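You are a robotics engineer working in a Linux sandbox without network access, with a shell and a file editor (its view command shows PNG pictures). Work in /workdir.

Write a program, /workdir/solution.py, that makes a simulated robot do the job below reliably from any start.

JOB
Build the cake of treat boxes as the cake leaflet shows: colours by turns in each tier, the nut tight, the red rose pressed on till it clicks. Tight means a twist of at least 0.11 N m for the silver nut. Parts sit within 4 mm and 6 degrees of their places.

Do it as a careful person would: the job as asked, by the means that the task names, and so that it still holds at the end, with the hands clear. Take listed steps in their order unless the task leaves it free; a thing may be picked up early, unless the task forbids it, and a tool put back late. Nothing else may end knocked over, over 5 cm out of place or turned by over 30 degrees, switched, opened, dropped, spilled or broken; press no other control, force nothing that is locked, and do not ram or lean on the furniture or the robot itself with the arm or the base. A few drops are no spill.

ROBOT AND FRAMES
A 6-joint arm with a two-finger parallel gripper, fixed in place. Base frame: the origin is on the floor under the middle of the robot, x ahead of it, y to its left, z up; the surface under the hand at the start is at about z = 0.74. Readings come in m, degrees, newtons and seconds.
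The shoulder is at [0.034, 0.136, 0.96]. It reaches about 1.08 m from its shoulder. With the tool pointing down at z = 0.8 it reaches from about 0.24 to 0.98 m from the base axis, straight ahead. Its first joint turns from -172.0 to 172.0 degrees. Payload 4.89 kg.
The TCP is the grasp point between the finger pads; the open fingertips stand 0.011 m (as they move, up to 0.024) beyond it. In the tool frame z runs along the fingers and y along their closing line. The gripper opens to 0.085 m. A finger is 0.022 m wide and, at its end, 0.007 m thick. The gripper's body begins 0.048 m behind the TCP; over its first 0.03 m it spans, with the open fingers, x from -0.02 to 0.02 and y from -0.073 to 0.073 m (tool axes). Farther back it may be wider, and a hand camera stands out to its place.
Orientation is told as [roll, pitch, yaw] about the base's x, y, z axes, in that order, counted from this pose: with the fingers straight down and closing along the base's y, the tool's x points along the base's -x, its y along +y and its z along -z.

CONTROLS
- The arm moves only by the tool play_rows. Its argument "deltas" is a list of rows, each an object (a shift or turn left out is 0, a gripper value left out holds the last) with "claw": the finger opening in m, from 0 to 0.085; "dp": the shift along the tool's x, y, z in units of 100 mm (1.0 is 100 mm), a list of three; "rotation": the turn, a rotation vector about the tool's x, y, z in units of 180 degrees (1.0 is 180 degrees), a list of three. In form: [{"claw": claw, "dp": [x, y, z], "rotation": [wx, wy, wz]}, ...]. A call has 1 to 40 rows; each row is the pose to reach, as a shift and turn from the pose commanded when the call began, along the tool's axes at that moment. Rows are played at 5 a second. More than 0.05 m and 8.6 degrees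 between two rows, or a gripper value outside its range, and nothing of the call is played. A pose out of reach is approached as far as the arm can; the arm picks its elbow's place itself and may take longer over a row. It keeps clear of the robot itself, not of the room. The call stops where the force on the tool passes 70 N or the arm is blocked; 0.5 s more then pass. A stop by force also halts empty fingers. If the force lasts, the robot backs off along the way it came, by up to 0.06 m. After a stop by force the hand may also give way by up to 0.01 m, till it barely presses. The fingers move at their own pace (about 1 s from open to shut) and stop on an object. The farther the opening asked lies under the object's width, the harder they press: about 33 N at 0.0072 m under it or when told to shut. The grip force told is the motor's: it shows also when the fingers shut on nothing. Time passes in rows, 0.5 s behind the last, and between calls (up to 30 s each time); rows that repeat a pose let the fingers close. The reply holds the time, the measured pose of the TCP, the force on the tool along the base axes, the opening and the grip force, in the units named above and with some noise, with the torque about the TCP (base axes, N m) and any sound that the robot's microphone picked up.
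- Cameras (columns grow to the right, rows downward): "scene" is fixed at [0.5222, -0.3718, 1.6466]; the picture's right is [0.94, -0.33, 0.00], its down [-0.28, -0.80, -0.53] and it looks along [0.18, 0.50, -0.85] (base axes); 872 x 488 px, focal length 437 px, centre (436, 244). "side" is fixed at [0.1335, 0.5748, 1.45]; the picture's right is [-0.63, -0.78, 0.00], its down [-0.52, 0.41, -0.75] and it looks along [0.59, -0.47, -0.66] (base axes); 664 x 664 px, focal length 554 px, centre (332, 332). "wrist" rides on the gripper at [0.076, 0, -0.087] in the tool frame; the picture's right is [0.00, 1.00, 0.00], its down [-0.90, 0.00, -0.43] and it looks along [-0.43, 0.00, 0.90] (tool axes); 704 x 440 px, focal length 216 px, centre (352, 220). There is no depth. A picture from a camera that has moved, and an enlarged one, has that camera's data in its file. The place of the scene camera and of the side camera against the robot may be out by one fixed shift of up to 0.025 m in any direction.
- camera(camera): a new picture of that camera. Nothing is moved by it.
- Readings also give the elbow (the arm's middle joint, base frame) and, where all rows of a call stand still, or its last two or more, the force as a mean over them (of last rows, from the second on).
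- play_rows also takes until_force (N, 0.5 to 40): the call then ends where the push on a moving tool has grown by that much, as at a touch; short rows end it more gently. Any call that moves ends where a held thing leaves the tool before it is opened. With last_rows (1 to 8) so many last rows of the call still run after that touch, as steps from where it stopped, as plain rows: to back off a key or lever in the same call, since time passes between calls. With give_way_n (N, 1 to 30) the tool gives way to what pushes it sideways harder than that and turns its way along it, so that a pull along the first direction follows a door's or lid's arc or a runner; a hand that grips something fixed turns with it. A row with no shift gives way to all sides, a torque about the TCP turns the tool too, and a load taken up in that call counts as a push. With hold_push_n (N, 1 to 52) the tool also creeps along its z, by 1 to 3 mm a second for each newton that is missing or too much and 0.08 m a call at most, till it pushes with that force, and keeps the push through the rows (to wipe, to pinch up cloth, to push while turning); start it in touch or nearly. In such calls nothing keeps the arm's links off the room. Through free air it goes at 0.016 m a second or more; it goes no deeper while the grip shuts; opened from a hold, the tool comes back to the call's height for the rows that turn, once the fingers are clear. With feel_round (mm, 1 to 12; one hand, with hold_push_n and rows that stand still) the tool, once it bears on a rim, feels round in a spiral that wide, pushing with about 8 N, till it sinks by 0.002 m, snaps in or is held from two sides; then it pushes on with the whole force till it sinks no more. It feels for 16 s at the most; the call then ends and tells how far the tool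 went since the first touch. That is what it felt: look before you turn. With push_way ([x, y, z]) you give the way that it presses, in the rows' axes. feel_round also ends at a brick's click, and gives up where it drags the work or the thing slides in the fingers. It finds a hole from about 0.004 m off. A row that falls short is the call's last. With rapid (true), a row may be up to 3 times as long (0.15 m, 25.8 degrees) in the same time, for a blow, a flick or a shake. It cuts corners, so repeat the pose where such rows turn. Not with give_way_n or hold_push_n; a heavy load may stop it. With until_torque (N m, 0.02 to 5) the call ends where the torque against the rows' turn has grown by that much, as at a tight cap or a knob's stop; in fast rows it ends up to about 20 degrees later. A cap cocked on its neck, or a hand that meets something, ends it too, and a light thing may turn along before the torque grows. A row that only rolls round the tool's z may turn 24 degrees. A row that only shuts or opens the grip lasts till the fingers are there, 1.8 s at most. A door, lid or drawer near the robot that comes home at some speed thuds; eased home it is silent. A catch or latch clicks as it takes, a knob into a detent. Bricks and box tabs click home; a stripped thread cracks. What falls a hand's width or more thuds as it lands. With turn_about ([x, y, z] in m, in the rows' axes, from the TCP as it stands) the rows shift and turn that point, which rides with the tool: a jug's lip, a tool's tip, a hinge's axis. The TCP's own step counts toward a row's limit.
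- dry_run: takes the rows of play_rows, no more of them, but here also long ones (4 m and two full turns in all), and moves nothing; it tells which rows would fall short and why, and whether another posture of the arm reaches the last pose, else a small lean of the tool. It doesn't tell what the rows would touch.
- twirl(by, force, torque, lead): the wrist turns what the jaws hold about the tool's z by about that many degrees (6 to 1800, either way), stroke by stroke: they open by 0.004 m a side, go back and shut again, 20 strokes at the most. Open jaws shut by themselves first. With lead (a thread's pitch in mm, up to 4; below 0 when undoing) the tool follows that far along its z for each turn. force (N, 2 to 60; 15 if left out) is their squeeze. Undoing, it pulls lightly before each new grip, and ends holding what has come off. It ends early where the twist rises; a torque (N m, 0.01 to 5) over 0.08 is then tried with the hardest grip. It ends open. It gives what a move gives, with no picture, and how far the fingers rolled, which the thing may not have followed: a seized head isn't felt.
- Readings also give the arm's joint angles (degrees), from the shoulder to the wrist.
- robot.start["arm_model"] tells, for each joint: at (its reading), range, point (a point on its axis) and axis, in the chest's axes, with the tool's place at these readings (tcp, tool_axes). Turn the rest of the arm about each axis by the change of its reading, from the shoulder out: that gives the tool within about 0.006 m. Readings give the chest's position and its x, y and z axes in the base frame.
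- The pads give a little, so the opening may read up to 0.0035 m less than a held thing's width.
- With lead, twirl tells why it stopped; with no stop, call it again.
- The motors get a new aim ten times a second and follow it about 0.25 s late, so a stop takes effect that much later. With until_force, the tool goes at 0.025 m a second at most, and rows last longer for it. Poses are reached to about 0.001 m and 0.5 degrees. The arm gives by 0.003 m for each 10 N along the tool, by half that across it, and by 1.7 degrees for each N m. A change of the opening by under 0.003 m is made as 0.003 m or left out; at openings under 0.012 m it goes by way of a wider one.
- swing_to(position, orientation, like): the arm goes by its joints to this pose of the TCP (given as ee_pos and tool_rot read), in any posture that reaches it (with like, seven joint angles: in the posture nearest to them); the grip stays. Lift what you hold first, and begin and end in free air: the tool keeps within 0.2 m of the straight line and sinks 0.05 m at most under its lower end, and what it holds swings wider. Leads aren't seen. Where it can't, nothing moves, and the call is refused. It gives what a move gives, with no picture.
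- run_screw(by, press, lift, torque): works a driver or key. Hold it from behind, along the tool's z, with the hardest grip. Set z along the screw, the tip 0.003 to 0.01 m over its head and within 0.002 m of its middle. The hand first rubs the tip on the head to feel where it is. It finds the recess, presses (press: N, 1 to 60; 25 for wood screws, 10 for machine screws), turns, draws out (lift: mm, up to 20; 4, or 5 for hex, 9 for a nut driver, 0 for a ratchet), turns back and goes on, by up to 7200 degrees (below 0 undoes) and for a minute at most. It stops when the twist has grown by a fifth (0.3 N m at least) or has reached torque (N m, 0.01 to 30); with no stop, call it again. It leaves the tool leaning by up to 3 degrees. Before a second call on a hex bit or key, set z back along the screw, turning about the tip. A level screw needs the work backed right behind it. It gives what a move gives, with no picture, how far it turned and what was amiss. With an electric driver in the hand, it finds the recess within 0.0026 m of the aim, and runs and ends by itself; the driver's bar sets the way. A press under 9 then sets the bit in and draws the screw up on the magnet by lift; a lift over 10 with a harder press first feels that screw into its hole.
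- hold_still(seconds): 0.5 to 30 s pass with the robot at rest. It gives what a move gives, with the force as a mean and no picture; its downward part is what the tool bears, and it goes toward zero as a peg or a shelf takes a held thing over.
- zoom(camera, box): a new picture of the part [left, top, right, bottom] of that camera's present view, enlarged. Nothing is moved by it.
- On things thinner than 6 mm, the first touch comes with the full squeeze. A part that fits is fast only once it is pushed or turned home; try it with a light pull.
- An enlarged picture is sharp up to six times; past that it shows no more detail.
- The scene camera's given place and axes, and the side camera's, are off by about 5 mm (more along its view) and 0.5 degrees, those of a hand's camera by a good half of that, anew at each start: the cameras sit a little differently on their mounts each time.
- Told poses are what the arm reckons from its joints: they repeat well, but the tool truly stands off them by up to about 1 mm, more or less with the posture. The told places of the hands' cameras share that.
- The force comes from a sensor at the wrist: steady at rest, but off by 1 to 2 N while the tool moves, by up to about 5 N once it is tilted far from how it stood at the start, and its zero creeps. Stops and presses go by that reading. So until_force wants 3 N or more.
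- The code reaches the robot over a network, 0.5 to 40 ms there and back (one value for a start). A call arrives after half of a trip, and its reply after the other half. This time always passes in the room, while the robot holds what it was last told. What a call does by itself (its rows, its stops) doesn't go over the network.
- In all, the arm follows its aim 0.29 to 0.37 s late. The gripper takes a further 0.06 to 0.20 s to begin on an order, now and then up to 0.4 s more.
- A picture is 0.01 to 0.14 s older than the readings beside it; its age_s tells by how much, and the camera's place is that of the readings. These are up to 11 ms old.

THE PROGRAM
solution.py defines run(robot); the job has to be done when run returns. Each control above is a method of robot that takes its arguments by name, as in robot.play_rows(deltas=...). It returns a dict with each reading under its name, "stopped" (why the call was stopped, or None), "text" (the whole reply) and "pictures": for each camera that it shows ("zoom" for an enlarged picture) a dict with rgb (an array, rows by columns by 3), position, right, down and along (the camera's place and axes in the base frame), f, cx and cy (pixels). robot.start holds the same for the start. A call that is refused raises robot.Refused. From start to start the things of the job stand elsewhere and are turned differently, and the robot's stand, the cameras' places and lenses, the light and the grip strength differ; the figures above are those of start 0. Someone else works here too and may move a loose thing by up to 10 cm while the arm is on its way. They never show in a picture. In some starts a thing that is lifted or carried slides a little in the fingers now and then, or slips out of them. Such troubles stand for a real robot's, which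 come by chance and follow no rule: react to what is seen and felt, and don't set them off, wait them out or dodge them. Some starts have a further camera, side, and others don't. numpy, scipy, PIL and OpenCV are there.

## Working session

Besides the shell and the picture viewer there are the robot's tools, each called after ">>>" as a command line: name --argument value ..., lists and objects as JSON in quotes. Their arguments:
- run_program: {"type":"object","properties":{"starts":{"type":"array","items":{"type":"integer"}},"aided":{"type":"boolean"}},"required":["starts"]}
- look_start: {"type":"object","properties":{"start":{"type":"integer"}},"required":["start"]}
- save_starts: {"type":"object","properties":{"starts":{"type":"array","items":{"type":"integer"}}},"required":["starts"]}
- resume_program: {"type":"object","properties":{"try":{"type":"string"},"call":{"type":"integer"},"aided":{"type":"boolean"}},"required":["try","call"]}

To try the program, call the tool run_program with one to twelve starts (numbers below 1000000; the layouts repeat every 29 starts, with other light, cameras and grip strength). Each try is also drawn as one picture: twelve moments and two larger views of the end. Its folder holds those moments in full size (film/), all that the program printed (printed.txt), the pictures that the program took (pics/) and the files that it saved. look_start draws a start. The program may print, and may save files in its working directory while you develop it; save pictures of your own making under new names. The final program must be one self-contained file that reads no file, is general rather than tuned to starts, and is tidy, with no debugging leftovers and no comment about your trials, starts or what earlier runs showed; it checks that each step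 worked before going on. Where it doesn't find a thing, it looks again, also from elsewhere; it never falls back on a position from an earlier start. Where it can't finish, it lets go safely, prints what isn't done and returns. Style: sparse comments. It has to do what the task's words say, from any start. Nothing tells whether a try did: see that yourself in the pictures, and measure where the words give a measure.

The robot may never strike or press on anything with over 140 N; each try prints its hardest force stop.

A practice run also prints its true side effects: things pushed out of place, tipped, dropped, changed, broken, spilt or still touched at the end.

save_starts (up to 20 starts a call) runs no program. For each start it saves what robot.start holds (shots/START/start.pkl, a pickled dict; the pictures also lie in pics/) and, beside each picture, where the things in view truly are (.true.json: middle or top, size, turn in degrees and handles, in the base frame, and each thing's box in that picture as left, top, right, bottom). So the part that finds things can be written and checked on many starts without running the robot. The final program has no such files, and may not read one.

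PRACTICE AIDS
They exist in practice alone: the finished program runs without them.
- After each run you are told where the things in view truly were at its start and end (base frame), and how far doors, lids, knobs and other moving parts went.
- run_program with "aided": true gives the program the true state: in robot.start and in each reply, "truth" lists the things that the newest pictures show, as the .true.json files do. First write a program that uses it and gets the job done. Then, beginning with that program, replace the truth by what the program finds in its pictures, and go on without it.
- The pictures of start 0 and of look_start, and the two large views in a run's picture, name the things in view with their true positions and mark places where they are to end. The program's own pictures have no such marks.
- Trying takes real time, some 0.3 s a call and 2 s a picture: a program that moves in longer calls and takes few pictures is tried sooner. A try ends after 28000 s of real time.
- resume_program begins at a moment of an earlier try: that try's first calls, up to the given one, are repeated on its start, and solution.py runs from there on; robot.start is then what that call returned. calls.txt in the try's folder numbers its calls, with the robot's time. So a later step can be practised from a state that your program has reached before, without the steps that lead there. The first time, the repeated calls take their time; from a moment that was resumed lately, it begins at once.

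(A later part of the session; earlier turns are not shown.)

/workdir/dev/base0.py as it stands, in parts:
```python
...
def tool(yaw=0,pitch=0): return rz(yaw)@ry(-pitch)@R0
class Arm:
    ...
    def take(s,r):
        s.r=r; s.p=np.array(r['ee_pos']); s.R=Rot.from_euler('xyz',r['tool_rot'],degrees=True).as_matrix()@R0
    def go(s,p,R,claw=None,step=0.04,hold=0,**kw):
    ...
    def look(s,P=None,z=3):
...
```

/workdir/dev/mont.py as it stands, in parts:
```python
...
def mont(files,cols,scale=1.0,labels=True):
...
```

```bash
cd /workdir; cat > dev/tri.py <<'E'
import pickle,numpy as np,cv2
from scipy.optimize import least_squares
from scipy.spatial.transform import Rotation as Rot
L=pickle.load(open('runs/003_start0/log.pkl','rb'))
def ray(i,u,v):
    p=L[i]['pic']; d=np.array(p['along'])+np.array(p['right'])*(u-p['cx'])/p['f']+np.array(p['down'])*(v-p['cy'])/p['f']
    return np.array(p['position']),d/np.linalg.norm(d)
def tri(*obs):
    A=np.zeros((3,3));b=np.zeros(3)
    for o in obs:
        c,d=ray(*o); M=np.eye(3)-np.outer(d,d); A+=M; b+=M@c
    return np.linalg.solve(A,b)
if __name__=="__main__":
    s=1/0.9
    def m(i,k,x,y): return (i,(x-(k%3)*634)*s,(y-(k//3)*396)*s)
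    print('rod foot',tri(m(2,0,301,216),m(4,1,922,166),m(6,2,1600,155)))
    print('rod top',tri(m(2,0,294,313),m(4,1,906,247),m(6,2,1606,225)))
    print('wedge tip',tri(m(17,3,331,712),m(18,4,825,630),m(19,5,1725,610)))
    print('wedge c1',tri(m(17,3,196,497),m(18,4,1083,676),m(19,5,1486,469)))
    print('wedge c2',tri(m(17,3,442,485),m(18,4,1045,464),m(19,5,1473,683)))
    print('s tip',tri(m(20,6,331,1062),m(21,7,880,1017),m(22,8,1667,997)))
    print('nut',tri(m(23,0,326,161),m(24,1,988,230)))
    print('rose',tri(m(25,2,1574,127),m(26,3,394,630)))
    print('col',tri(m(27,4,956,609),m(28,5,1587,612)))
    print('sp',tri(m(29,6,322,1025),m(30,7,953,1025)))
E
python3 dev/tri.py; python3 -c "import torch" ; python3 -c "import sklearn"; python3 -c "import matplotlib"; python3 -c "import numba"; python3 -c "import cv2,scipy,numpy;print(cv2.__version__,scipy.__version__,numpy.__version__)"
```

```text
rod foot [0.74863161 0.12933701 0.76693072]
rod top [0.74772262 0.13084248 0.89063835]
wedge tip [0.65777905 0.2960448  0.78900601]
wedge c1 [0.58900354 0.29991265 0.81409731]
wedge c2 [0.59014101 0.2842563  0.81300747]
s tip [ 0.71292247 -0.03077596  0.77812148]
nut [0.59329809 0.15946374 0.75882034]
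rose [0.60410568 0.02706274 0.77116359]
col [0.58693728 0.49066    0.79131525]
sp [ 0.83328757 -0.07381689  0.79821245]
4.12.0 1.16.1 2.3.5Traceback (most recent call last):
  File "<string>", line 1, in <module>
    import torch
ModuleNotFoundError: No module named 'torch'
Traceback (most recent call last):
  File "<string>", line 1, in <module>
    import sklearn
ModuleNotFoundError: No module named 'sklearn'
Traceback (most recent call last):
  File "<string>", line 1, in <module>
    import matplotlib
ModuleNotFoundError: No module named 'matplotlib'
Traceback (most recent call last):
  File "<string>", line 1, in <module>
    import numba
ModuleNotFoundError: No module named 'numba'
```

```bash
cd /workdir; cat > dev/dims.py <<'E'
import pickle,numpy as np,cv2,sys
from scipy.optimize import least_squares
from scipy.spatial.transform import Rotation as Rot
L=pickle.load(open('runs/003_start0/log.pkl','rb'))
MODE=sys.argv[1]
CR=Rot.from_euler('xyz',[-25.5,0,90],degrees=True).as_matrix(); CT=np.array([0.0764,0,-0.0862])
def cam(i,x):
    p=L[i]['pic']; Rc=np.array([p['right'],p['down'],p['along']]).T; c=np.array(p['position'])
    if MODE=='tool': Rc=L[i]['R']@CR; c=L[i]['p']+L[i]['R']@CT
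    return Rc@Rot.from_rotvec([x['rx'],x['ry'],x['rz']]).as_matrix(), c+Rc@CR.T@np.array([x['tx'],x['ty'],x['tz']])
def proj(i,x,P):
    R,c=cam(i,x); q=(P-c)@R; p=L[i]['pic']; n=q[:,:2]/q[:,2:]
    n=n*(1+x['f']+x['k']*(n**2).sum(1,keepdims=True))
    return n*p['f']+[p['cx']+x['c0'],p['cy']+x['c0']]
def circ(cx,cy,r,z,n=90):
    a=np.arange(n)*2*np.pi/n
    return np.c_[cx+r*np.cos(a),cy+r*np.sin(a),np.full(n,z)],np.c_[-np.sin(a),np.cos(a),0*a]
def wedge(hx,hy,yaw,half,R,rin,gap,z,hr):
    # apex frame, x outward
    d=np.array([np.cos(half),np.sin(half)]); nn=np.array([np.sin(half),-np.cos(half)])
    t0=(rin-gap*nn[0])/d[0]; t1=np.sqrt(R*R-gap*gap)
    s=np.linspace(0.04,.96,25)[:,None]
    A=gap*nn+d*(t0+(t1-t0)*s); TA=np.tile(d,(25,1))
    a=np.linspace(-1,1,25)*(half-0.04); B=R*np.c_[np.cos(a),np.sin(a)]; TB=np.c_[-np.sin(a),np.cos(a)]
    C=np.c_[np.full(5,rin),np.linspace(-.002,.002,5)]; TC=np.tile([0,1.],(5,1))
    P=np.r_[A,A*[1,-1],B,C]-[hr,0]; T=np.r_[TA,TA*[1,-1],TB,TC]
    M=np.array([[np.cos(yaw),-np.sin(yaw)],[np.sin(yaw),np.cos(yaw)]])
    return np.c_[P@M.T+[hx,hy],np.full(len(P),z)],np.c_[T@M.T,np.zeros(len(P))]
x=dict(rx=0,ry=0,rz=0,tx=0,ty=0,tz=0,f=0,k=0,c0=-0.5,px=.7485,py=.130,pR=.0885,pr=.0855,pz=.776,
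 wx=.598,wy=.291,wyaw=np.radians(-177),wh=np.radians(22.5),wR=.083,wr=.0095,wg=0.0005,wz=.790,
 sx=.682,sy=-.036,syaw=np.radians(-173),sh=np.radians(30),sR=.052,sr=.0095,sg=0.0005,sz=.780,
 nx=.5933,ny=.1595,nR=.011,nr=.0027,nz=.760,cx=.587,cy=.4906,cR=.009,cr=.0035,cz=.7925,qx=.8333,qy=-.0738,qR=.056,qr=.0535,qz=.757,qh=.0035,qt=.799,qc=.009)
def far(i,x,PT,cx,cy,sign=1):
    P,T=PT; R,c=cam(i,x0); return P,T,(((P[:,:2]-[cx,cy])*(c[:2]-P[:,:2])).sum(1)*sign<0)
def items(x):
    out=[]
    for i in (2,4,6,8,10,12,14,16):
        out.append((i,'pR',*far(i,x,circ(x['px'],x['py'],x['pR'],x['pz']),x['px'],x['py'])))
    for i in (17,18,19): out.append((i,'w',*wedge(x['wx'],x['wy'],x['wyaw'],x['wh'],x['wR'],x['wr'],x['wg'],x['wz'],.068),None))
    for i in (20,21,22): out.append((i,'s',*wedge(x['sx'],x['sy'],x['syaw'],x['sh'],x['sR'],x['sr'],x['sg'],x['sz'],.039),None))
    for i in (23,24):
        out.append((i,'nR',*circ(x['nx'],x['ny'],x['nR'],x['nz'],40),None)); out.append((i,'nr',*circ(x['nx'],x['ny'],x['nr'],x['nz'],20),None))
    for i in (27,28):
        out.append((i,'cR',*circ(x['cx'],x['cy'],x['cR'],x['cz'],40),None)); out.append((i,'cr',*circ(x['cx'],x['cy'],x['cr'],x['cz'],20),None))
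    for i in (29,30):
        out.append((i,'qR',*far(i,x,circ(x['qx'],x['qy'],x['qR'],x['qz']),x['qx'],x['qy']))); out.append((i,'qh',*circ(x['qx'],x['qy'],x['qh'],x['qt'],20),None))
    return out
IM={i:cv2.GaussianBlur(L[i]['pic']['rgb'].astype(np.float32),(0,0),0.8) for i in range(len(L))}
def match(x,reach):
    M=[]
    for i,name,P,T,vis in items(x):
        u=proj(i,x,P); t=proj(i,x,P+T*1e-4)-u; t/=np.linalg.norm(t,axis=1,keepdims=True); n=np.c_[t[:,1],-t[:,0]]
        rr=reach if name not in('nr','cr','qh') else min(reach,9)
        o=np.arange(-rr-1,rr+2)
        prof=sum(cv2.remap(IM[i],*( (u[:,None]+n[:,None]*o[None,:,None]+t[:,None]*k).astype(np.float32).transpose(2,0,1)),cv2.INTER_LINEAR) for k in(-1,0,1))/3
        g=np.linalg.norm(prof[:,2:]-prof[:,:-2],axis=2); k=np.clip(g.argmax(1),1,g.shape[1]-2); r=np.arange(len(g))
        a,b,c=g[r,k-1],g[r,k],g[r,k+1]; d=k-rr+np.clip(0.5*(a-c)/(a-2*b+c-1e-6),-1,1)
        ok=(b>15)&(u[:,0]>rr)&(u[:,1]>rr)&(u[:,0]<703-rr)&(u[:,1]<439-rr)
        if vis is not None: ok&=vis
        M.append((u+n*d[:,None],n,ok))
    return M
def solve(keys,M,sc):
    def res(v,sep=False):
        y=dict(x); y.update(zip(keys,v)); r=[]
        for (i,name,P,T,vis),(m,n,ok) in zip(items(y),M): r.append(((proj(i,y,P)-m)*n).sum(1)[ok])
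        return r if sep else np.concatenate(r)
    s=least_squares(res,[x[k] for k in keys],loss='cauchy',f_scale=sc,x_scale=1e-3,max_nfev=15); x.update(zip(keys,s.x)); return res(s.x,True),s.cost
base='rx ry rz tx ty tz px py pR pz wx wy wyaw sx sy syaw nx ny nz cx cy qx qy qz'.split()
x['cz']=.793;x['qt']=.800
for it,(reach,sc) in enumerate([(16,3),(10,2),(6,1),(4,.5),(3,.5),(3,.5)]):
    x0=dict(x); M=match(x,reach)
    keys=base+('wR wr wg wz wh sR sr sg sz sh nR nr cR cr qR qh'.split() if it>1 else [])+(sys.argv[2:] if it>2 else [])
    r,cost=solve(keys,M,sc)
print('cost',cost)
print({k:round(float(np.degrees(v) if k in('rx','ry','rz','wyaw','syaw','wh','sh') else v*1e3),2) for k,v in x.items()})
print([(it[0],it[1],len(q),round(float(np.sqrt(np.median(q**2))),2)) for it,q in zip(items(x),r)])
pickle.dump(x,open('dev/x0.pkl','wb'))
ims=[]
for i in sorted(set(it[0] for it in items(x))):
    im=L[i]['pic']['rgb'][...,::-1].copy()
    for it in items(x):
        if it[0]==i:
            for u in proj(i,x,it[2]): cv2.circle(im,tuple(np.round(u*16).astype(int)),16,(0,0,255),-1,cv2.LINE_AA,4)
    ims.append(im)
sys.path.insert(0,'dev'); from mont import mont
cv2.imwrite('pics/a.png',mont(ims,4,0.7))
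E
time python3 dev/dims.py tool;  python3 dev/dims.py cam f k; python3 dev/dims.py cam
```

```text
cost 33.84248924287341
{'rx': -0.02, 'ry': 1.23, 'rz': -2.53, 'tx': 2.15, 'ty': -4.66, 'tz': -6.03, 'f': 0.0, 'k': 0.0, 'c0': -500.0, 'px': 749.07, 'py': 130.57, 'pR': 91.91, 'pr': 85.5, 'pz': 777.91, 'wx': 601.3, 'wy': 290.79, 'wyaw': -174.07, 'wh': 22.49, 'wR': 86.01, 'wr': 10.46, 'wg': 0.62, 'wz': 789.91, 'sx': 684.25, 'sy': -35.84, 'syaw': -170.01, 'sh': 29.99, 'sR': 53.99, 'sr': 10.19, 'sg': 0.48, 'sz': 779.46, 'nx': 591.52, 'ny': 158.26, 'nR': 12.38, 'nr': 3.39, 'nz': 760.2, 'cx': 586.52, 'cy': 489.78, 'cR': 9.43, 'cr': 3.61, 'cz': 793.0, 'qx': 832.54, 'qy': -74.78, 'qR': 58.38, 'qr': 53.5, 'qz': 757.45, 'qh': 3.65, 'qt': 800.0, 'qc': 9.0}
[(2, 'pR', 80, 0.05), (4, 'pR', 82, 0.09), (6, 'pR', 75, 0.26), (8, 'pR', 81, 0.19), (10, 'pR', 80, 0.13), (12, 'pR', 90, 0.18), (14, 'pR', 81, 0.14), (16, 'pR', 90, 0.16), (17, 'w', 80, 0.17), (18, 'w', 80, 0.09), (19, 'w', 80, 0.1), (20, 's', 80, 0.21), (21, 's', 80, 0.43), (22, 's', 80, 0.1), (23, 'nR', 40, 0.2), (23, 'nr', 20, 0.07), (24, 'nR', 40, 0.14), (24, 'nr', 20, 0.13), (27, 'cR', 40, 0.13), (27, 'cr', 20, 0.1), (28, 'cR', 40, 0.07), (28, 'cr', 20, 0.12), (29, 'qR', 69, 0.11), (29, 'qh', 20, 0.29), (30, 'qR', 69, 0.15), (30, 'qh', 20, 0.47)]
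cost 30.103888634554956
{'rx': -0.07, 'ry': -2.11, 'rz': 4.45, 'tx': 3.54, 'ty': 5.84, 'tz': -8.52, 'f': -14.34, 'k': -14.16, 'c0': -500.0, 'px': 749.17, 'py': 128.23, 'pR': 95.87, 'pr': 85.5, 'pz': 772.55, 'wx': 603.43, 'wy': 293.79, 'wyaw': -181.73, 'wh': 22.47, 'wR': 88.87, 'wr': 10.88, 'wg': 0.68, 'wz': 789.62, 'sx': 686.29, 'sy': -34.32, 'syaw': -177.72, 'sh': 29.98, 'sR': 56.09, 'sr': 10.73, 'sg': 0.6, 'sz': 778.28, 'nx': 594.46, 'ny': 160.67, 'nR': 12.79, 'nr': 3.5, 'nz': 759.12, 'cx': 586.95, 'cy': 490.14, 'cR': 9.71, 'cr': 3.72, 'cz': 793.0, 'qx': 833.29, 'qy': -74.48, 'qR': 60.45, 'qr': 53.5, 'qz': 755.91, 'qh': 3.77, 'qt': 800.0, 'qc': 9.0}
[(2, 'pR', 81, 0.13), (4, 'pR', 82, 0.1), (6, 'pR', 75, 0.16), (8, 'pR', 81, 0.14), (10, 'pR', 82, 0.09), (12, 'pR', 90, 0.31), (14, 'pR', 82, 0.12), (16, 'pR', 90, 0.13), (17, 'w', 80, 0.29), (18, 'w', 80, 0.18), (19, 'w', 80, 0.11), (20, 's', 80, 0.11), (21, 's', 80, 0.08), (22, 's', 80, 0.06), (23, 'nR', 40, 0.29), (23, 'nr', 20, 0.1), (24, 'nR', 40, 0.17), (24, 'nr', 20, 0.11), (27, 'cR', 40, 0.07), (27, 'cr', 20, 0.09), (28, 'cR', 40, 0.07), (28, 'cr', 20, 0.07), (29, 'qR', 69, 0.06), (29, 'qh', 20, 0.05), (30, 'qR', 69, 0.07), (30, 'qh', 20, 0.24)]
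cost 30.394555618471593
{'rx': -0.03, 'ry': -2.14, 'rz': 4.53, 'tx': 4.5, 'ty': 6.03, 'tz': -10.87, 'f': 0.0, 'k': 0.0, 'c0': -500.0, 'px': 748.89, 'py': 128.37, 'pR': 94.8, 'pr': 85.5, 'pz': 773.67, 'wx': 603.17, 'wy': 293.83, 'wyaw': -181.83, 'wh': 22.48, 'wR': 88.56, 'wr': 10.7, 'wg': 0.61, 'wz': 789.59, 'sx': 686.16, 'sy': -34.32, 'syaw': -177.81, 'sh': 29.99, 'sR': 55.92, 'sr': 10.66, 'sg': 0.57, 'sz': 778.28, 'nx': 594.51, 'ny': 160.62, 'nR': 12.75, 'nr': 3.49, 'nz': 759.17, 'cx': 586.95, 'cy': 490.14, 'cR': 9.7, 'cr': 3.72, 'cz': 793.0, 'qx': 833.28, 'qy': -74.48, 'qR': 60.22, 'qr': 53.5, 'qz': 755.86, 'qh': 3.77, 'qt': 800.0, 'qc': 9.0}
[(2, 'pR', 80, 0.13), (4, 'pR', 82, 0.11), (6, 'pR', 75, 0.17), (8, 'pR', 81, 0.13), (10, 'pR', 80, 0.1), (12, 'pR', 90, 0.31), (14, 'pR', 82, 0.14), (16, 'pR', 90, 0.14), (17, 'w', 80, 0.33), (18, 'w', 80, 0.17), (19, 'w', 80, 0.13), (20, 's', 80, 0.12), (21, 's', 80, 0.09), (22, 's', 80, 0.07), (23, 'nR', 40, 0.28), (23, 'nr', 20, 0.1), (24, 'nR', 40, 0.18), (24, 'nr', 20, 0.12), (27, 'cR', 40, 0.07), (27, 'cr', 20, 0.09), (28, 'cR', 40, 0.06), (28, 'cr', 20, 0.07), (29, 'qR', 69, 0.06), (29, 'qh', 20, 0.05), (30, 'qR', 69, 0.06), (30, 'qh', 20, 0.24)]
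real	0m5.032s
user	0m8.330s
sys	0m0.287s
```

```bash
cd /workdir; cat dev/base0.py > solution.py; cat >> solution.py <<'E'
def view(a,P,yaw,pitch,dist,z,side=0,fwd=0):
    R=tool(yaw,pitch); P=np.array(P)
    p=P-R@np.array([0.02+fwd,side,dist])
    a.go(p,R,hold=1); a.look(P,z); a.log[-1]['P']=P
def run(robot):
    a=Arm(robot)
    P=[0.7485,0.13,0.79]
    for yaw,pitch,d,s,f in ((0,0,.2,0,0),(0,0,.2,.1,0.05),(0,0,.2,-.1,0.05),(0,0,.28,0,0.12),(0,30,.2,0,0),(80,25,.2,0,0),(80,0,.2,.08,0.05),(-80,0,.2,.08,0.05),(-80,25,.2,0,0),(0,50,.22,0,0)):
        view(a,P,yaw,pitch,d,2.3,s,f)
    view(a,[0.7485,0.13,0.89],0,50,0.1,6)
    a.go([0.6,0.13,1.0],tool(0))
    for P,zz in (([0.62,0.292,0.78],3.5),([0.69,-0.035,0.775],4),([0.593,0.16,0.755],6),([0.604,0.027,0.762],6),([0.586,0.489,0.775],5),([0.832,-0.075,0.77],3)):
        a.go([P[0]-0.03,P[1],0.98],tool(0))
        for yaw,pitch,d,s,f in ((0,0,.11,0.05,0.03),(0,0,.11,-.05,0.08),(0,45,.14,0,0),(60,30,.13,0,0)):
            view(a,P,yaw,pitch,d,zz,s,f)
        a.go([P[0]-0.03,P[1],0.98],tool(0))
    a.go([0.62,0.10,0.9],tool(0))
    for w in (0.085,0.05,0.03,0.018,0.0):
        a.go([0.62,0.10,0.80],tool(0),claw=w,hold=5); a.look()
        r=a.go([0.62,0.10,0.755],tool(0),until_force=3,step=0.01); print(r['text'])
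        r=robot.hold_still(seconds=1); print(r['ee_pos'],r['contact_force']); a.take(r)
        a.cp,a.cR=a.p.copy(),a.R.copy()
        a.go([0.62,0.10,0.80],tool(0),hold=1)
    pickle.dump(a.log,open('log.pkl','wb'))
E
```

```text
(no output)
```

>>> run_program --starts '[0]'

```text
start 0: the program ran to its end; ended at 142 s after 109 calls; force stops 0; side effects: none; picture: runs/004_start0/film.png
truly, at the start (base frame, m): cake column middle [0.586, 0.489, 0.771], turned 150.0 degrees; small cake plate middle [0.832, -0.075, 0.775], turned -81.0 degrees; large blue wedge box middle [0.828, 0.293, 0.777], turned -173.0 degrees; large pink wedge box middle [0.724, 0.291, 0.777], turned 171.0 degrees; large blue wedge box middle [0.62, 0.292, 0.777], turned -177.0 degrees; large pink wedge box middle [0.828, 0.383, 0.777], turned 176.0 degrees; large blue wedge box middle [0.724, 0.385, 0.777], turned -170.0 degrees; large pink wedge box middle [0.577, 0.396, 0.777], turned 31.0 degrees; large blue wedge box middle [0.828, 0.475, 0.777], turned 171.0 degrees; large pink wedge box middle [0.724, 0.476, 0.777], turned -177.0 degrees; small green wedge box middle [0.69, -0.035, 0.772], turned -173.0 degrees; small cream wedge box middle [0.671, -0.106, 0.772], turned 163.0 degrees; small green wedge box middle [0.721, -0.211, 0.772], turned 83.0 degrees; small cream wedge box middle [0.583, -0.039, 0.772], turned 118.0 degrees; small green wedge box middle [0.543, -0.157, 0.772], turned 63.0 degrees; small cream wedge box middle [0.647, -0.226, 0.772], turned -61.0 degrees
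truly, at the end (base frame, m): cake column middle [0.586, 0.489, 0.771], turned 150.0 degrees; small cake plate middle [0.832, -0.075, 0.775], turned -81.0 degrees; large blue wedge box middle [0.828, 0.293, 0.777], turned -173.0 degrees; large pink wedge box middle [0.724, 0.291, 0.777], turned 171.0 degrees; large blue wedge box middle [0.62, 0.292, 0.777], turned -177.0 degrees; large pink wedge box middle [0.828, 0.383, 0.777], turned 176.0 degrees; large blue wedge box middle [0.724, 0.385, 0.777], turned -170.0 degrees; large pink wedge box middle [0.577, 0.396, 0.777], turned 31.0 degrees; large blue wedge box middle [0.828, 0.475, 0.777], turned 171.0 degrees; large pink wedge box middle [0.724, 0.476, 0.777], turned -177.0 degrees; small green wedge box middle [0.69, -0.035, 0.772], turned -173.0 degrees; small cream wedge box middle [0.671, -0.106, 0.772], turned 163.0 degrees; small green wedge box middle [0.721, -0.211, 0.772], turned 83.0 degrees; small cream wedge box middle [0.583, -0.039, 0.772], turned 118.0 degrees; small green wedge box middle [0.543, -0.157, 0.772], turned 63.0 degrees; small cream wedge box middle [0.647, -0.226, 0.772], turned -61.0 degrees
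clock 128.5 F [-0.1, 0.0, -0.3] w 0.0304 0.0 [-3.3, 27.4, 0.0, 111.4, 138.8, 90.4, -3.3] 1.4
go 1 err mm [0.3 0.5 0.1] deg [-0.4  0.1  0. ] None [] clock 130.8 F [-0.2, -0.2, -0.2] w 0.0184 0.0 [-3.3, 27.4, 0.0, 111.4, 138.8, 90.4, -3.3] 1.4
go 5 err mm [ 0.5  0.5 19.7] deg [-0.3  0.1  0. ] stopped in row 4: the force on the tool changed by as much as was asked; the commanded pose now lies on the row's line, as far along as the tool got [] clock 132.8 F [-0.2, -0.4, 1.0] w 0.0184 0.1 [-3.3, 30.3, 0.0, 112.1, 142.3, 90.3, -3.3] 2.8
clock: 132.8
ee_pos: [0.6205, 0.1005, 0.7747]
tool_rot: [-0.3, 0.1, 0.0]
contact_force: [-0.2, -0.4, 1.0]
moment: [0.04, -0.06, 0.02]
width: 0.0184
gripper_force: 0.1
joint angles: [-3.3, 30.3, 0.0, 112.1, 142.3, 90.3, -3.3]
elbow: [0.2739, -0.005, 1.3269]
joints allow a turn about the tool's z of: [170.0, -170.0]
chest position: [-0.0, -0.0002, 0.96]
chest axes: [[1.0, 0.0, 0.0], [0.0, 1.0, 0.0], [0.0, 0.0, 1.0]]
stopped in row 4: the force on the tool changed by as much as was asked; the commanded pose now lies on the row's line, as far along as the tool got
[0.6205, 0.1005, 0.7748] [-0.1, -0.2, 0.2]
go 1 err mm [-0.2 -0.8 -0.3] deg [ 0.1 -0.1  0. ] None [] clock 135.4 F [-0.3, -0.6, -0.2] w 0.0184 0.2 [-3.6, 27.3, 0.0, 111.8, 139.2, 89.9, -3.6] 1.1
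go 1 err mm [-0.2 -0.7 -0.3] deg [ 0.1 -0.1  0. ] None [] clock 137.7 F [-0.2, -0.5, -0.2] w 0.0 24.2 [-3.6, 27.3, 0.0, 111.8, 139.2, 89.9, -3.6] 1.0
go 5 err mm [-0.1 -0.7 19.3] deg [ 0.1 -0.1  0. ] stopped in row 5: the force on the tool changed by as much as was asked; the commanded pose now lies on the row's line, as far along as the tool got [] clock 139.8 F [-0.1, -0.4, 1.4] w 0.0 23.9 [-3.6, 30.2, 0.0, 112.4, 142.7, 89.9, -3.6] 2.4
clock: 139.8
ee_pos: [0.6199, 0.0993, 0.7743]
tool_rot: [0.1, -0.1, 0.0]
contact_force: [-0.1, -0.4, 1.4]
moment: [0.06, -0.03, 0.02]
width: 0.0
gripper_force: 23.9
joint angles: [-3.6, 30.2, 0.0, 112.4, 142.7, 89.9, -3.6]
elbow: [0.274, -0.0061, 1.3272]
joints allow a turn about the tool's z of: [170.0, -170.0]
chest position: [-0.0, -0.0002, 0.96]
chest axes: [[1.0, 0.0, 0.0], [0.0, 1.0, 0.0], [0.0, 0.0, 1.0]]
stopped in row 5: the force on the tool changed by as much as was asked; the commanded pose now lies on the row's line, as far along as the tool got
[0.6199, 0.0993, 0.7743] [-0.2, -0.3, 0.8]
go 1 err mm [ 0.2  0.4 -0.4] deg [ 0.1 -0.1  0. ] None [] clock 142.4 F [-0.3, -0.3, -0.1] w 0.0 24.4 [-3.5, 27.4, 0.0, 111.7, 139.2, 89.9, -3.5] 0.7
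```

```bash
cd /workdir; grep -A1 -E "^stopped in row" runs/004_start0/printed.txt | grep -E "^\["; cat > dev/showlog.py <<'E'
import pickle,sys,cv2
sys.path.insert(0,'dev'); from mont import mont
L=pickle.load(open(sys.argv[1],'rb')); idx=eval(sys.argv[2]); ims=[]
for i in idx:
    im=L[i]['pic']['rgb'][...,::-1].copy(); cv2.putText(im,str(i),(5,20),0,0.7,(0,255,255),2); ims.append(im)
cv2.imwrite(sys.argv[5] if len(sys.argv)>5 else 'pics/a.png',mont(ims,int(sys.argv[3]),float(sys.argv[4])))
E
python3 dev/showlog.py runs/004_start0/log.pkl "[9,10,13,17,21,22,25,26,29,33,34,38]" 3 0.9
```

```text
[0.6194, 0.1002, 0.7614] [-0.4, 0.5, 0.9]
[0.6204, 0.0997, 0.7715] [-0.2, 0.3, 1.1]
[0.62, 0.1, 0.7738] [-0.1, 0.1, 0.7]
[0.6205, 0.1005, 0.7748] [-0.1, -0.2, 0.2]
[0.6199, 0.0993, 0.7743] [-0.2, -0.3, 0.8]
```

View /workdir/pics/a.png

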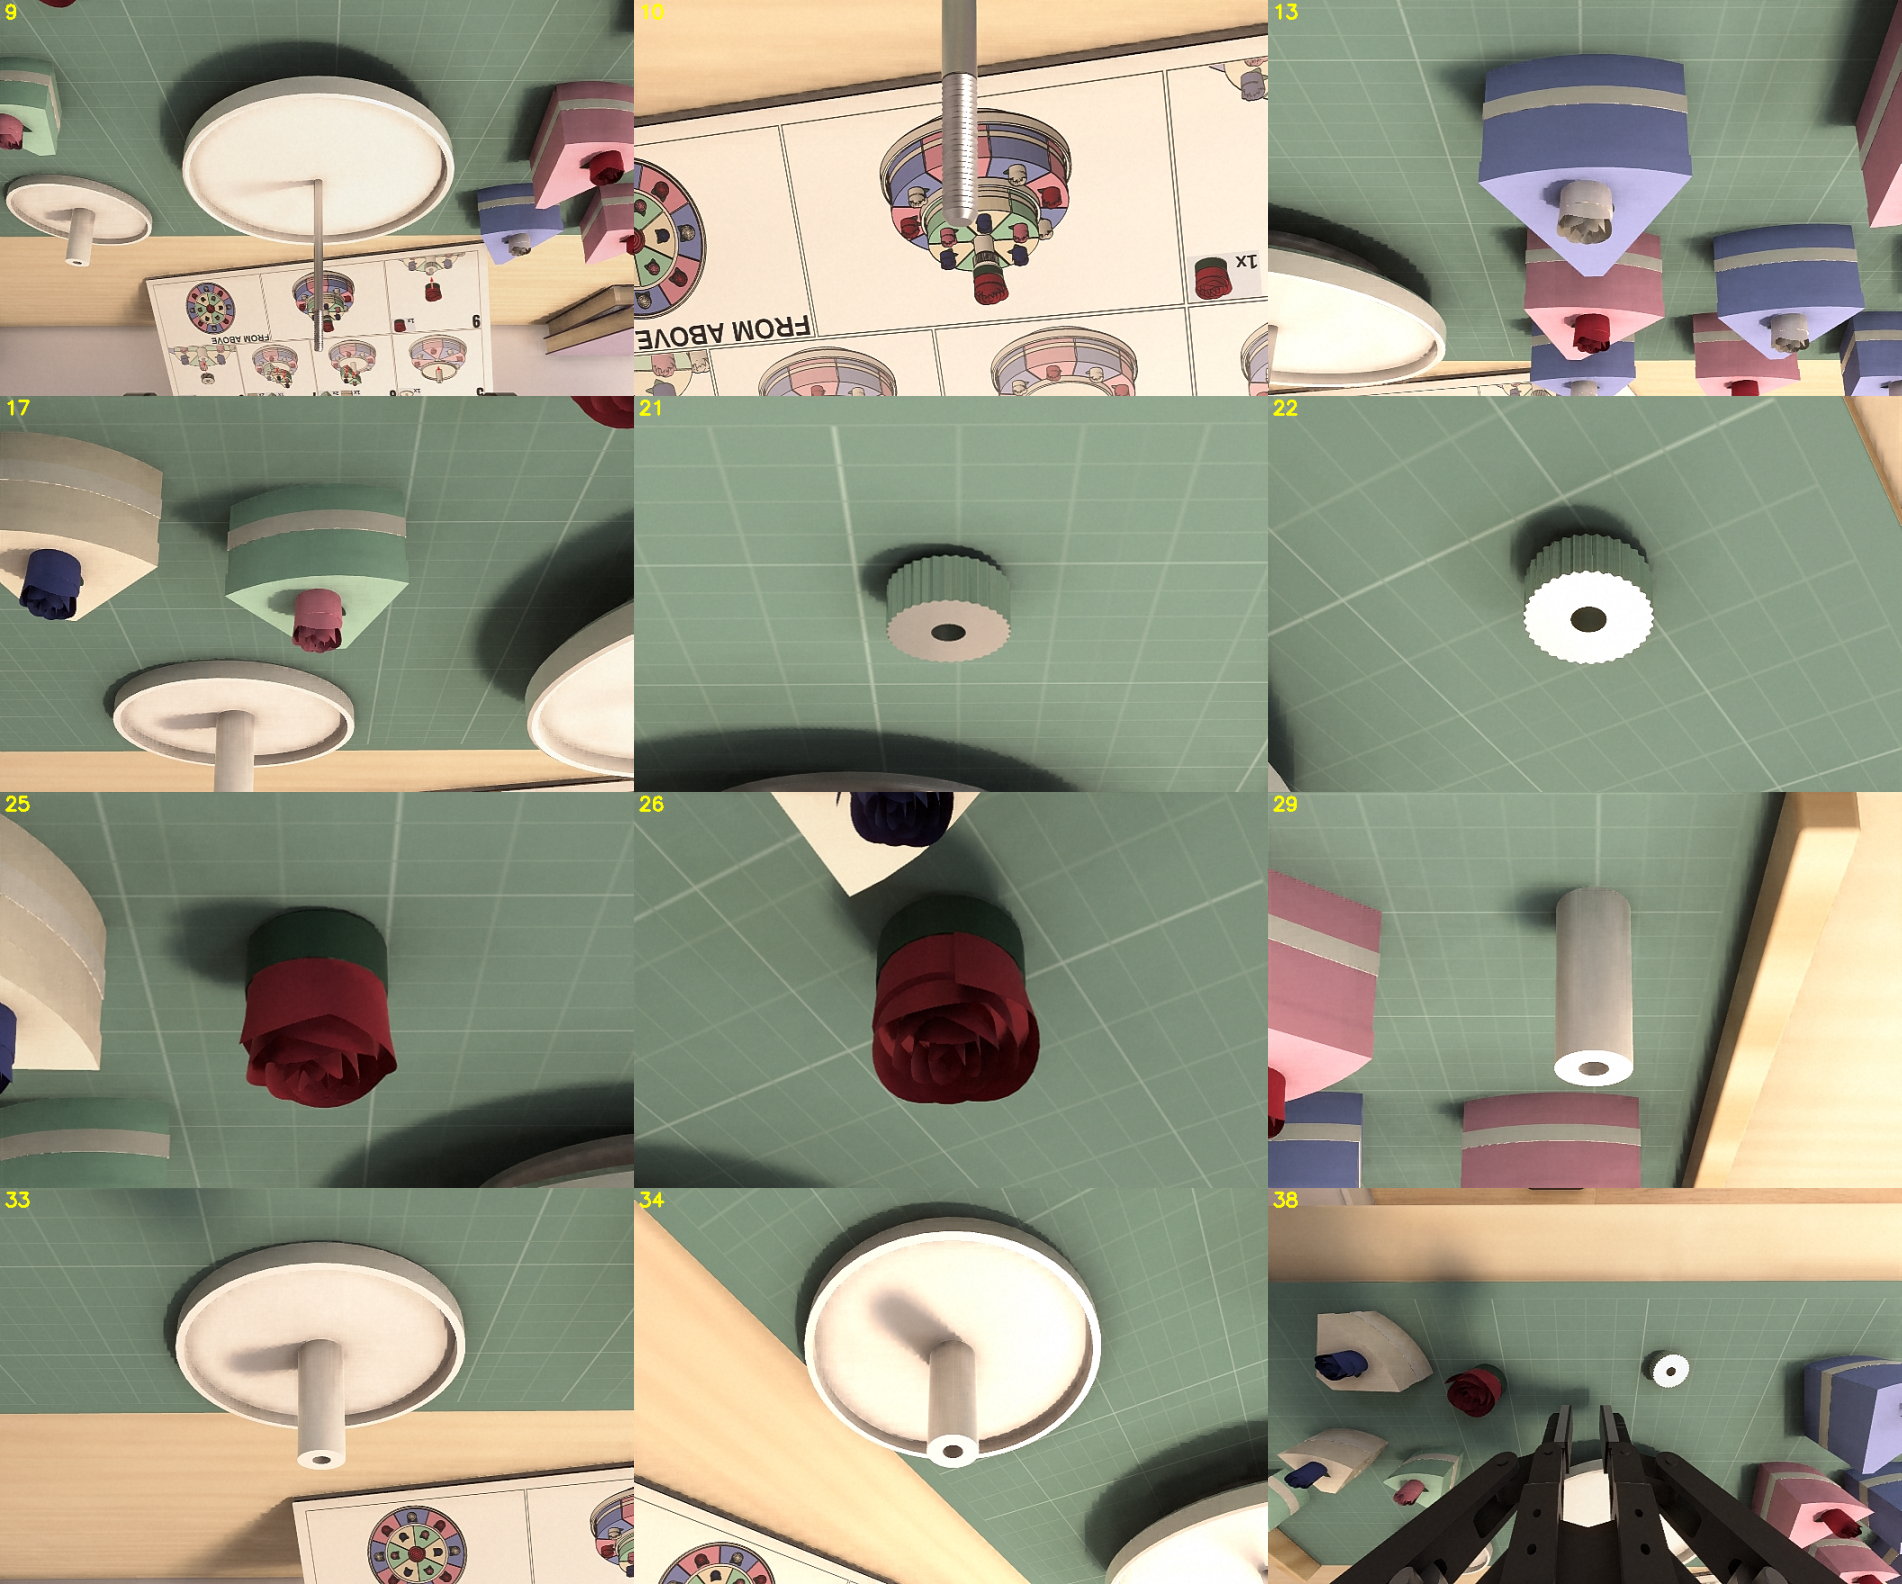

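```bash
cd /workdir; python3 - <<'E'
s=open('dev/dims.py').read()
s=s.replace("L=pickle.load(open('runs/003_start0/log.pkl','rb'))","L=pickle.load(open('runs/003_start0/log.pkl','rb'))+pickle.load(open('runs/004_start0/log.pkl','rb'))")
s=s.replace("(2,4,6,8,10,12,14,16):","(2,4,6,8,10,12,14,16,31,32,33,34,35,36,37,38,39):")
s=s.replace("(17,18,19)","(17,18,19,42,43,45)").replace("(20,21,22)","(20,21,22,46,47,49)").replace("(23,24)","(23,24,50,51,52,53)").replace("(27,28)","(27,28,58,59,60,61)").replace("(29,30)","(29,30,62,63,64,65)")
s=s.replace("px=.7485,py=.130,pR=.0885,pr=.0855,pz=.776","px=.7485,py=.130,pR=.0885,pr=.0855,pz=.7775").replace("tz=0,","tz=0.001,")
s=s.replace("base='rx ry rz tx ty tz px py pR pz wx wy wyaw sx sy syaw nx ny nz cx cy qx qy qz'","base='rx ry rz tx ty tz px py pR pz wx wy wyaw sx sy syaw nx ny nz cx cy qx qy qz cz qt'")
s=s.replace("mont(ims,4,0.7)","mont(ims,7,0.4)")
open('dev/dims.py','w').write(s)
E
time python3 dev/dims.py tool;  python3 dev/dims.py cam f k; python3 dev/dims.py cam
```

```text
cost 221.795593878999
{'rx': -0.06, 'ry': 0.04, 'rz': 0.04, 'tx': -0.79, 'ty': -0.88, 'tz': 0.55, 'f': 0.0, 'k': 0.0, 'c0': -500.0, 'px': 747.78, 'py': 129.98, 'pR': 88.06, 'pr': 85.5, 'pz': 783.2, 'wx': 598.56, 'wy': 291.49, 'wyaw': -176.91, 'wh': 22.48, 'wR': 81.81, 'wr': 9.21, 'wg': 0.26, 'wz': 790.26, 'sx': 682.82, 'sy': -35.84, 'syaw': -172.91, 'sh': 29.99, 'sR': 51.79, 'sr': 9.77, 'sg': 0.46, 'sz': 780.18, 'nx': 592.69, 'ny': 157.9, 'nR': 11.81, 'nr': 3.33, 'nz': 762.39, 'cx': 586.45, 'cy': 489.57, 'cR': 9.04, 'cr': 3.5, 'cz': 793.39, 'qx': 832.61, 'qy': -75.01, 'qR': 56.1, 'qr': 53.5, 'qz': 758.83, 'qh': 3.51, 'qt': 800.03, 'qc': 9.0}
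[(2, 'pR', 80, 0.17), (4, 'pR', 82, 0.17), (6, 'pR', 74, 0.33), (8, 'pR', 82, 0.15), (10, 'pR', 80, 0.38), (12, 'pR', 88, 0.21), (14, 'pR', 82, 0.12), (16, 'pR', 88, 0.09), (31, 'pR', 90, 0.35), (32, 'pR', 75, 0.39), (33, 'pR', 76, 0.31), (34, 'pR', 71, 0.87), (35, 'pR', 58, 0.13), (36, 'pR', 61, 0.81), (37, 'pR', 90, 0.39), (38, 'pR', 90, 0.41), (39, 'pR', 61, 0.2), (17, 'w', 80, 0.29), (18, 'w', 80, 0.18), (19, 'w', 80, 0.21), (42, 'w', 80, 0.19), (43, 'w', 66, 0.47), (45, 'w', 80, 0.06), (20, 's', 80, 0.19), (21, 's', 80, 1.22), (22, 's', 80, 0.14), (46, 's', 80, 0.13), (47, 's', 80, 0.12), (49, 's', 79, 0.25), (23, 'nR', 40, 0.2), (23, 'nr', 20, 0.2), (24, 'nR', 40, 0.26), (24, 'nr', 20, 0.36), (50, 'nR', 40, 1.03), (50, 'nr', 20, 1.37), (51, 'nR', 40, 1.53), (51, 'nr', 20, 0.13), (52, 'nR', 40, 0.45), (52, 'nr', 20, 0.24), (53, 'nR', 40, 0.72), (53, 'nr', 20, 0.25), (27, 'cR', 40, 0.35), (27, 'cr', 20, 0.33), (28, 'cR', 40, 0.17), (28, 'cr', 20, 0.2), (58, 'cR', 40, 0.25), (58, 'cr', 20, 0.18), (59, 'cR', 40, 0.78), (59, 'cr', 20, 0.65), (60, 'cR', 40, 1.92), (60, 'cr', 20, 1.91), (61, 'cR', 40, 0.2), (61, 'cr', 20, 0.17), (29, 'qR', 69, 0.12), (29, 'qh', 20, 0.23), (30, 'qR', 69, 0.54), (30, 'qh', 20, 0.92), (62, 'qR', 79, 0.27), (62, 'qh', 20, 0.12), (63, 'qR', 66, 0.18), (63, 'qh', 20, 0.85), (64, 'qR', 48, 0.94), (64, 'qh', 20, 0.84), (65, 'qR', 51, 0.4), (65, 'qh', 20, 0.14)]
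cost 188.3680357996274
{'rx': -0.1, 'ry': 0.01, 'rz': 0.13, 'tx': -0.59, 'ty': -1.04, 'tz': 0.57, 'f': 0.81, 'k': -0.28, 'c0': -500.0, 'px': 748.47, 'py': 130.68, 'pR': 88.07, 'pr': 85.5, 'pz': 782.99, 'wx': 599.58, 'wy': 292.06, 'wyaw': -176.93, 'wh': 22.47, 'wR': 82.42, 'wr': 9.85, 'wg': 0.51, 'wz': 790.19, 'sx': 683.5, 'sy': -35.09, 'syaw': -172.92, 'sh': 29.99, 'sR': 51.83, 'sr': 9.71, 'sg': 0.42, 'sz': 780.02, 'nx': 593.3, 'ny': 158.6, 'nR': 11.83, 'nr': 3.32, 'nz': 762.22, 'cx': 586.95, 'cy': 490.09, 'cR': 9.02, 'cr': 3.52, 'cz': 793.45, 'qx': 833.23, 'qy': -74.55, 'qR': 56.01, 'qr': 53.5, 'qz': 759.12, 'qh': 3.51, 'qt': 800.14, 'qc': 9.0}
[(2, 'pR', 80, 0.14), (4, 'pR', 82, 0.1), (6, 'pR', 74, 0.13), (8, 'pR', 82, 0.15), (10, 'pR', 80, 0.12), (12, 'pR', 90, 0.52), (14, 'pR', 82, 0.18), (16, 'pR', 90, 0.08), (31, 'pR', 90, 0.11), (32, 'pR', 75, 0.31), (33, 'pR', 77, 0.24), (34, 'pR', 71, 0.12), (35, 'pR', 58, 0.43), (36, 'pR', 61, 0.27), (37, 'pR', 90, 0.09), (38, 'pR', 90, 0.12), (39, 'pR', 61, 0.18), (17, 'w', 80, 0.16), (18, 'w', 80, 0.83), (19, 'w', 80, 0.17), (42, 'w', 80, 0.3), (43, 'w', 67, 0.38), (45, 'w', 80, 0.12), (20, 's', 80, 0.12), (21, 's', 80, 0.36), (22, 's', 80, 0.16), (46, 's', 80, 0.19), (47, 's', 80, 0.86), (49, 's', 79, 1.01), (23, 'nR', 40, 0.22), (23, 'nr', 20, 0.16), (24, 'nR', 40, 0.38), (24, 'nr', 20, 0.32), (50, 'nR', 40, 1.18), (50, 'nr', 20, 1.09), (51, 'nR', 40, 1.29), (51, 'nr', 20, 0.27), (52, 'nR', 40, 0.58), (52, 'nr', 20, 0.36), (53, 'nR', 40, 1.79), (53, 'nr', 20, 2.2), (27, 'cR', 40, 0.35), (27, 'cr', 20, 0.37), (28, 'cR', 40, 0.12), (28, 'cr', 20, 0.15), (58, 'cR', 40, 0.08), (58, 'cr', 20, 0.09), (59, 'cR', 40, 0.19), (59, 'cr', 20, 0.12), (60, 'cR', 40, 0.82), (60, 'cr', 20, 0.75), (61, 'cR', 40, 0.15), (61, 'cr', 20, 0.09),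 (29, 'qR', 69, 0.18), (29, 'qh', 20, 0.27), (30, 'qR', 69, 0.09), (30, 'qh', 20, 0.19), (62, 'qR', 79, 0.4), (62, 'qh', 20, 0.12), (63, 'qR', 66, 0.22), (63, 'qh', 20, 0.85), (64, 'qR', 45, 0.44), (64, 'qh', 20, 0.11), (65, 'qR', 52, 0.13), (65, 'qh', 20, 0.27)]
cost 188.91062682964204
{'rx': -0.1, 'ry': 0.01, 'rz': 0.13, 'tx': -0.65, 'ty': -1.04, 'tz': 0.69, 'f': 0.0, 'k': 0.0, 'c0': -500.0, 'px': 748.47, 'py': 130.68, 'pR': 88.09, 'pr': 85.5, 'pz': 782.97, 'wx': 599.51, 'wy': 292.06, 'wyaw': -176.93, 'wh': 22.47, 'wR': 82.35, 'wr': 9.77, 'wg': 0.48, 'wz': 790.18, 'sx': 683.48, 'sy': -35.09, 'syaw': -172.93, 'sh': 29.99, 'sR': 51.81, 'sr': 9.69, 'sg': 0.4, 'sz': 780.01, 'nx': 593.3, 'ny': 158.6, 'nR': 11.83, 'nr': 3.32, 'nz': 762.21, 'cx': 586.96, 'cy': 490.1, 'cR': 9.02, 'cr': 3.52, 'cz': 793.43, 'qx': 833.24, 'qy': -74.54, 'qR': 56.02, 'qr': 53.5, 'qz': 759.11, 'qh': 3.51, 'qt': 800.13, 'qc': 9.0}
[(2, 'pR', 80, 0.14), (4, 'pR', 82, 0.1), (6, 'pR', 74, 0.13), (8, 'pR', 82, 0.15), (10, 'pR', 80, 0.12), (12, 'pR', 90, 0.51), (14, 'pR', 82, 0.18), (16, 'pR', 90, 0.09), (31, 'pR', 90, 0.12), (32, 'pR', 75, 0.3), (33, 'pR', 77, 0.25), (34, 'pR', 71, 0.14), (35, 'pR', 58, 0.41), (36, 'pR', 61, 0.29), (37, 'pR', 90, 0.1), (38, 'pR', 90, 0.12), (39, 'pR', 61, 0.18), (17, 'w', 80, 0.16), (18, 'w', 80, 0.85), (19, 'w', 80, 0.18), (42, 'w', 80, 0.28), (43, 'w', 67, 0.42), (45, 'w', 80, 0.11), (20, 's', 80, 0.11), (21, 's', 80, 0.35), (22, 's', 80, 0.16), (46, 's', 80, 0.21), (47, 's', 80, 0.77), (49, 's', 79, 1.03), (23, 'nR', 40, 0.22), (23, 'nr', 20, 0.18), (24, 'nR', 40, 0.36), (24, 'nr', 20, 0.33), (50, 'nR', 40, 1.14), (50, 'nr', 20, 1.07), (51, 'nR', 40, 1.31), (51, 'nr', 20, 0.26), (52, 'nR', 40, 0.53), (52, 'nr', 20, 0.35), (53, 'nR', 40, 1.8), (53, 'nr', 20, 2.21), (27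, 'cR', 40, 0.35), (27, 'cr', 20, 0.38), (28, 'cR', 40, 0.11), (28, 'cr', 20, 0.15), (58, 'cR', 40, 0.07), (58, 'cr', 20, 0.09), (59, 'cR', 40, 0.21), (59, 'cr', 20, 0.11), (60, 'cR', 40, 0.79), (60, 'cr', 20, 0.74), (61, 'cR', 40, 0.15), (61, 'cr', 20, 0.08), (29, 'qR', 69, 0.19), (29, 'qh', 20, 0.26), (30, 'qR', 69, 0.1), (30, 'qh', 20, 0.2), (62, 'qR', 79, 0.39), (62, 'qh', 20, 0.12), (63, 'qR', 66, 0.18), (63, 'qh', 20, 0.83), (64, 'qR', 45, 0.41), (64, 'qh', 20, 0.11), (65, 'qR', 52, 0.14), (65, 'qh', 20, 0.28)]/workdir/dev/dims.py:21: RuntimeWarning: invalid value encountered in sqrt
  t0=(rin-gap*nn[0])/d[0]; t1=np.sqrt(R*R-gap*gap)

real	0m11.615s
user	0m16.302s
sys	0m0.425s
/workdir/dev/dims.py:21: RuntimeWarning: invalid value encountered in sqrt
  t0=(rin-gap*nn[0])/d[0]; t1=np.sqrt(R*R-gap*gap)
/workdir/dev/dims.py:21: RuntimeWarning: invalid value encountered in sqrt
  t0=(rin-gap*nn[0])/d[0]; t1=np.sqrt(R*R-gap*gap)
```

```bash
cd /workdir; python3 - <<'E'
import pickle,numpy as np
from scipy.spatial.transform import Rotation as Rot
L=pickle.load(open('runs/003_start0/log.pkl','rb'))+pickle.load(open('runs/004_start0/log.pkl','rb'))
CR=Rot.from_euler('xyz',[-25.5,0,90],degrees=True).as_matrix()
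A=[];b=[]
for l in L:
    p=l['pic']; Rc=np.array([p['right'],p['down'],p['along']]).T; R=Rc@CR.T
    A.append(np.c_[R,np.eye(3)]); b.append(p['position']-l['p'])
x=np.linalg.lstsq(np.vstack(A),np.concatenate(b),rcond=None)[0]; print(x*1e3)
for i,(l,a,bb) in enumerate(zip(L,A,b)):
    p=l['pic']; Rc=np.array([p['right'],p['down'],p['along']]).T; R=Rc@CR.T
    if i%2==0: print(i,np.round(l['p'],2),np.round((bb-a[:,:3]@x[:3])*1e3,2),np.round(Rot.from_matrix(R@l['R'].T).as_rotvec(degrees=True),2))
E
```

```text
[ 76.32336826   0.17963271 -86.8231488    0.46938792   0.45874486
  -0.56868455]
0 [0.62 0.14 1.05] [ 0.64  0.74 -0.42] [-0.   -0.08  0.1 ]
2 [0.73 0.14 0.97] [ 0.4   0.43 -0.77] [ 0.06 -0.01  0.1 ]
4 [0.73 0.14 0.97] [ 0.62  0.29 -0.66] [ 0.05 -0.02  0.05]
6 [0.73 0.14 0.97] [ 0.52  0.45 -0.81] [ 0.03 -0.    0.02]
8 [0.73 0.14 0.97] [ 0.6   0.5  -0.96] [ 0.08 -0.06  0.13]
10 [0.73 0.14 0.97] [ 0.58  0.23 -0.71] [0.05 0.03 0.08]
12 [0.73 0.14 0.97] [ 0.77  0.64 -0.91] [ 0.11 -0.01  0.1 ]
14 [0.73 0.14 0.97] [ 0.64  0.42 -0.86] [ 0.07 -0.1   0.12]
16 [0.73 0.14 0.97] [ 0.48  0.39 -0.77] [ 0.08 -0.07  0.06]
18 [0.62 0.29 0.87] [ 0.28  0.58 -0.54] [ 0.05 -0.09  0.08]
20 [ 0.69 -0.04  0.87] [ 0.56  0.66 -0.37] [0.04 0.04 0.03]
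22 [ 0.69 -0.04  0.87] [ 0.62  0.73 -0.68] [ 0.1  -0.05  0.01]
24 [0.6  0.14 0.87] [ 0.65  0.63 -0.54] [ 0.11 -0.02  0.11]
26 [0.62 0.   0.87] [ 0.53  0.62 -0.5 ] [ 0.02 -0.06  0.09]
28 [0.59 0.49 0.87] [ 0.38  0.41 -0.58] [ 0.08 -0.05  0.07]
30 [ 0.83 -0.07  0.87] [ 0.68  0.28 -0.69] [ 0.   -0.04  0.05]
32 [0.82 0.03 0.99] [ 0.49  0.36 -0.68] [ 0.09 -0.01  0.09]
34 [0.89 0.13 1.07] [ 0.37  0.66 -0.51] [ 0.1  -0.06  0.08]
36 [0.74 0.06 0.98] [ 0.64  0.72 -0.25] [ 0.04 -0.06  0.1 ]
38 [0.68 0.05 0.99] [ 0.35  0.47 -0.57] [0.12 0.01 0.1 ]
40 [0.59 0.13 0.95] [ 0.47  0.66 -0.23] [ 0.08 -0.06  0.12]
42 [0.67 0.24 0.89] [ 0.25  0.5  -0.69] [0.04 0.01 0.11]
44 [0.54 0.29 0.89] [ 0.28  0.54 -0.45] [0.06 0.01 0.08]
46 [ 0.74 -0.08  0.88] [ 0.6   0.66 -0.24] [ 0.06 -0.01  0.12]
48 [ 0.61 -0.03  0.89] [ 0.37  0.21 -0.47] [ 0.06 -0.02  0.02]
50 [0.64 0.11 0.86] [ 0.48  0.66 -0.37] [ 0.04 -0.04  0.08]
52 [0.51 0.16 0.87] [ 0.46  0.38 -0.41] [ 0.06 -0.05  0.1 ]
54 [ 0.65 -0.02  0.87] [ 0.45  0.48 -0.52] [0.01 0.02 0.12]
56 [0.52 0.03 0.88] [ 0.54  0.54 -0.44] [0.08 0.01 0.08]
58 [0.64 0.44 0.89] [ 0.43  0.5  -0.81] [ 0.11 -0.03  0.07]
60 [0.5  0.49 0.89] [ 0.09  0.56 -0.36] [0.04 0.02 0.02]
62 [ 0.88 -0.12  0.88] [ 0.5   0.43 -0.29] [ 0.02 -0.05  0.04]
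64 [ 0.75 -0.07  0.88] [ 0.46  0.22 -0.51] [ 0.04 -0.06  0.04]
66 [0.62 0.1  0.8 ] [ 0.25  0.48 -0.59] [ 0.06 -0.02  0.09]
68 [0.62 0.1  0.8 ] [ 0.55  0.5  -0.39] [ 0.09 -0.02  0.07]
70 [0.62 0.1  0.8 ] [ 0.56  0.51 -0.61] [ 0.05 -0.06  0.05]
```

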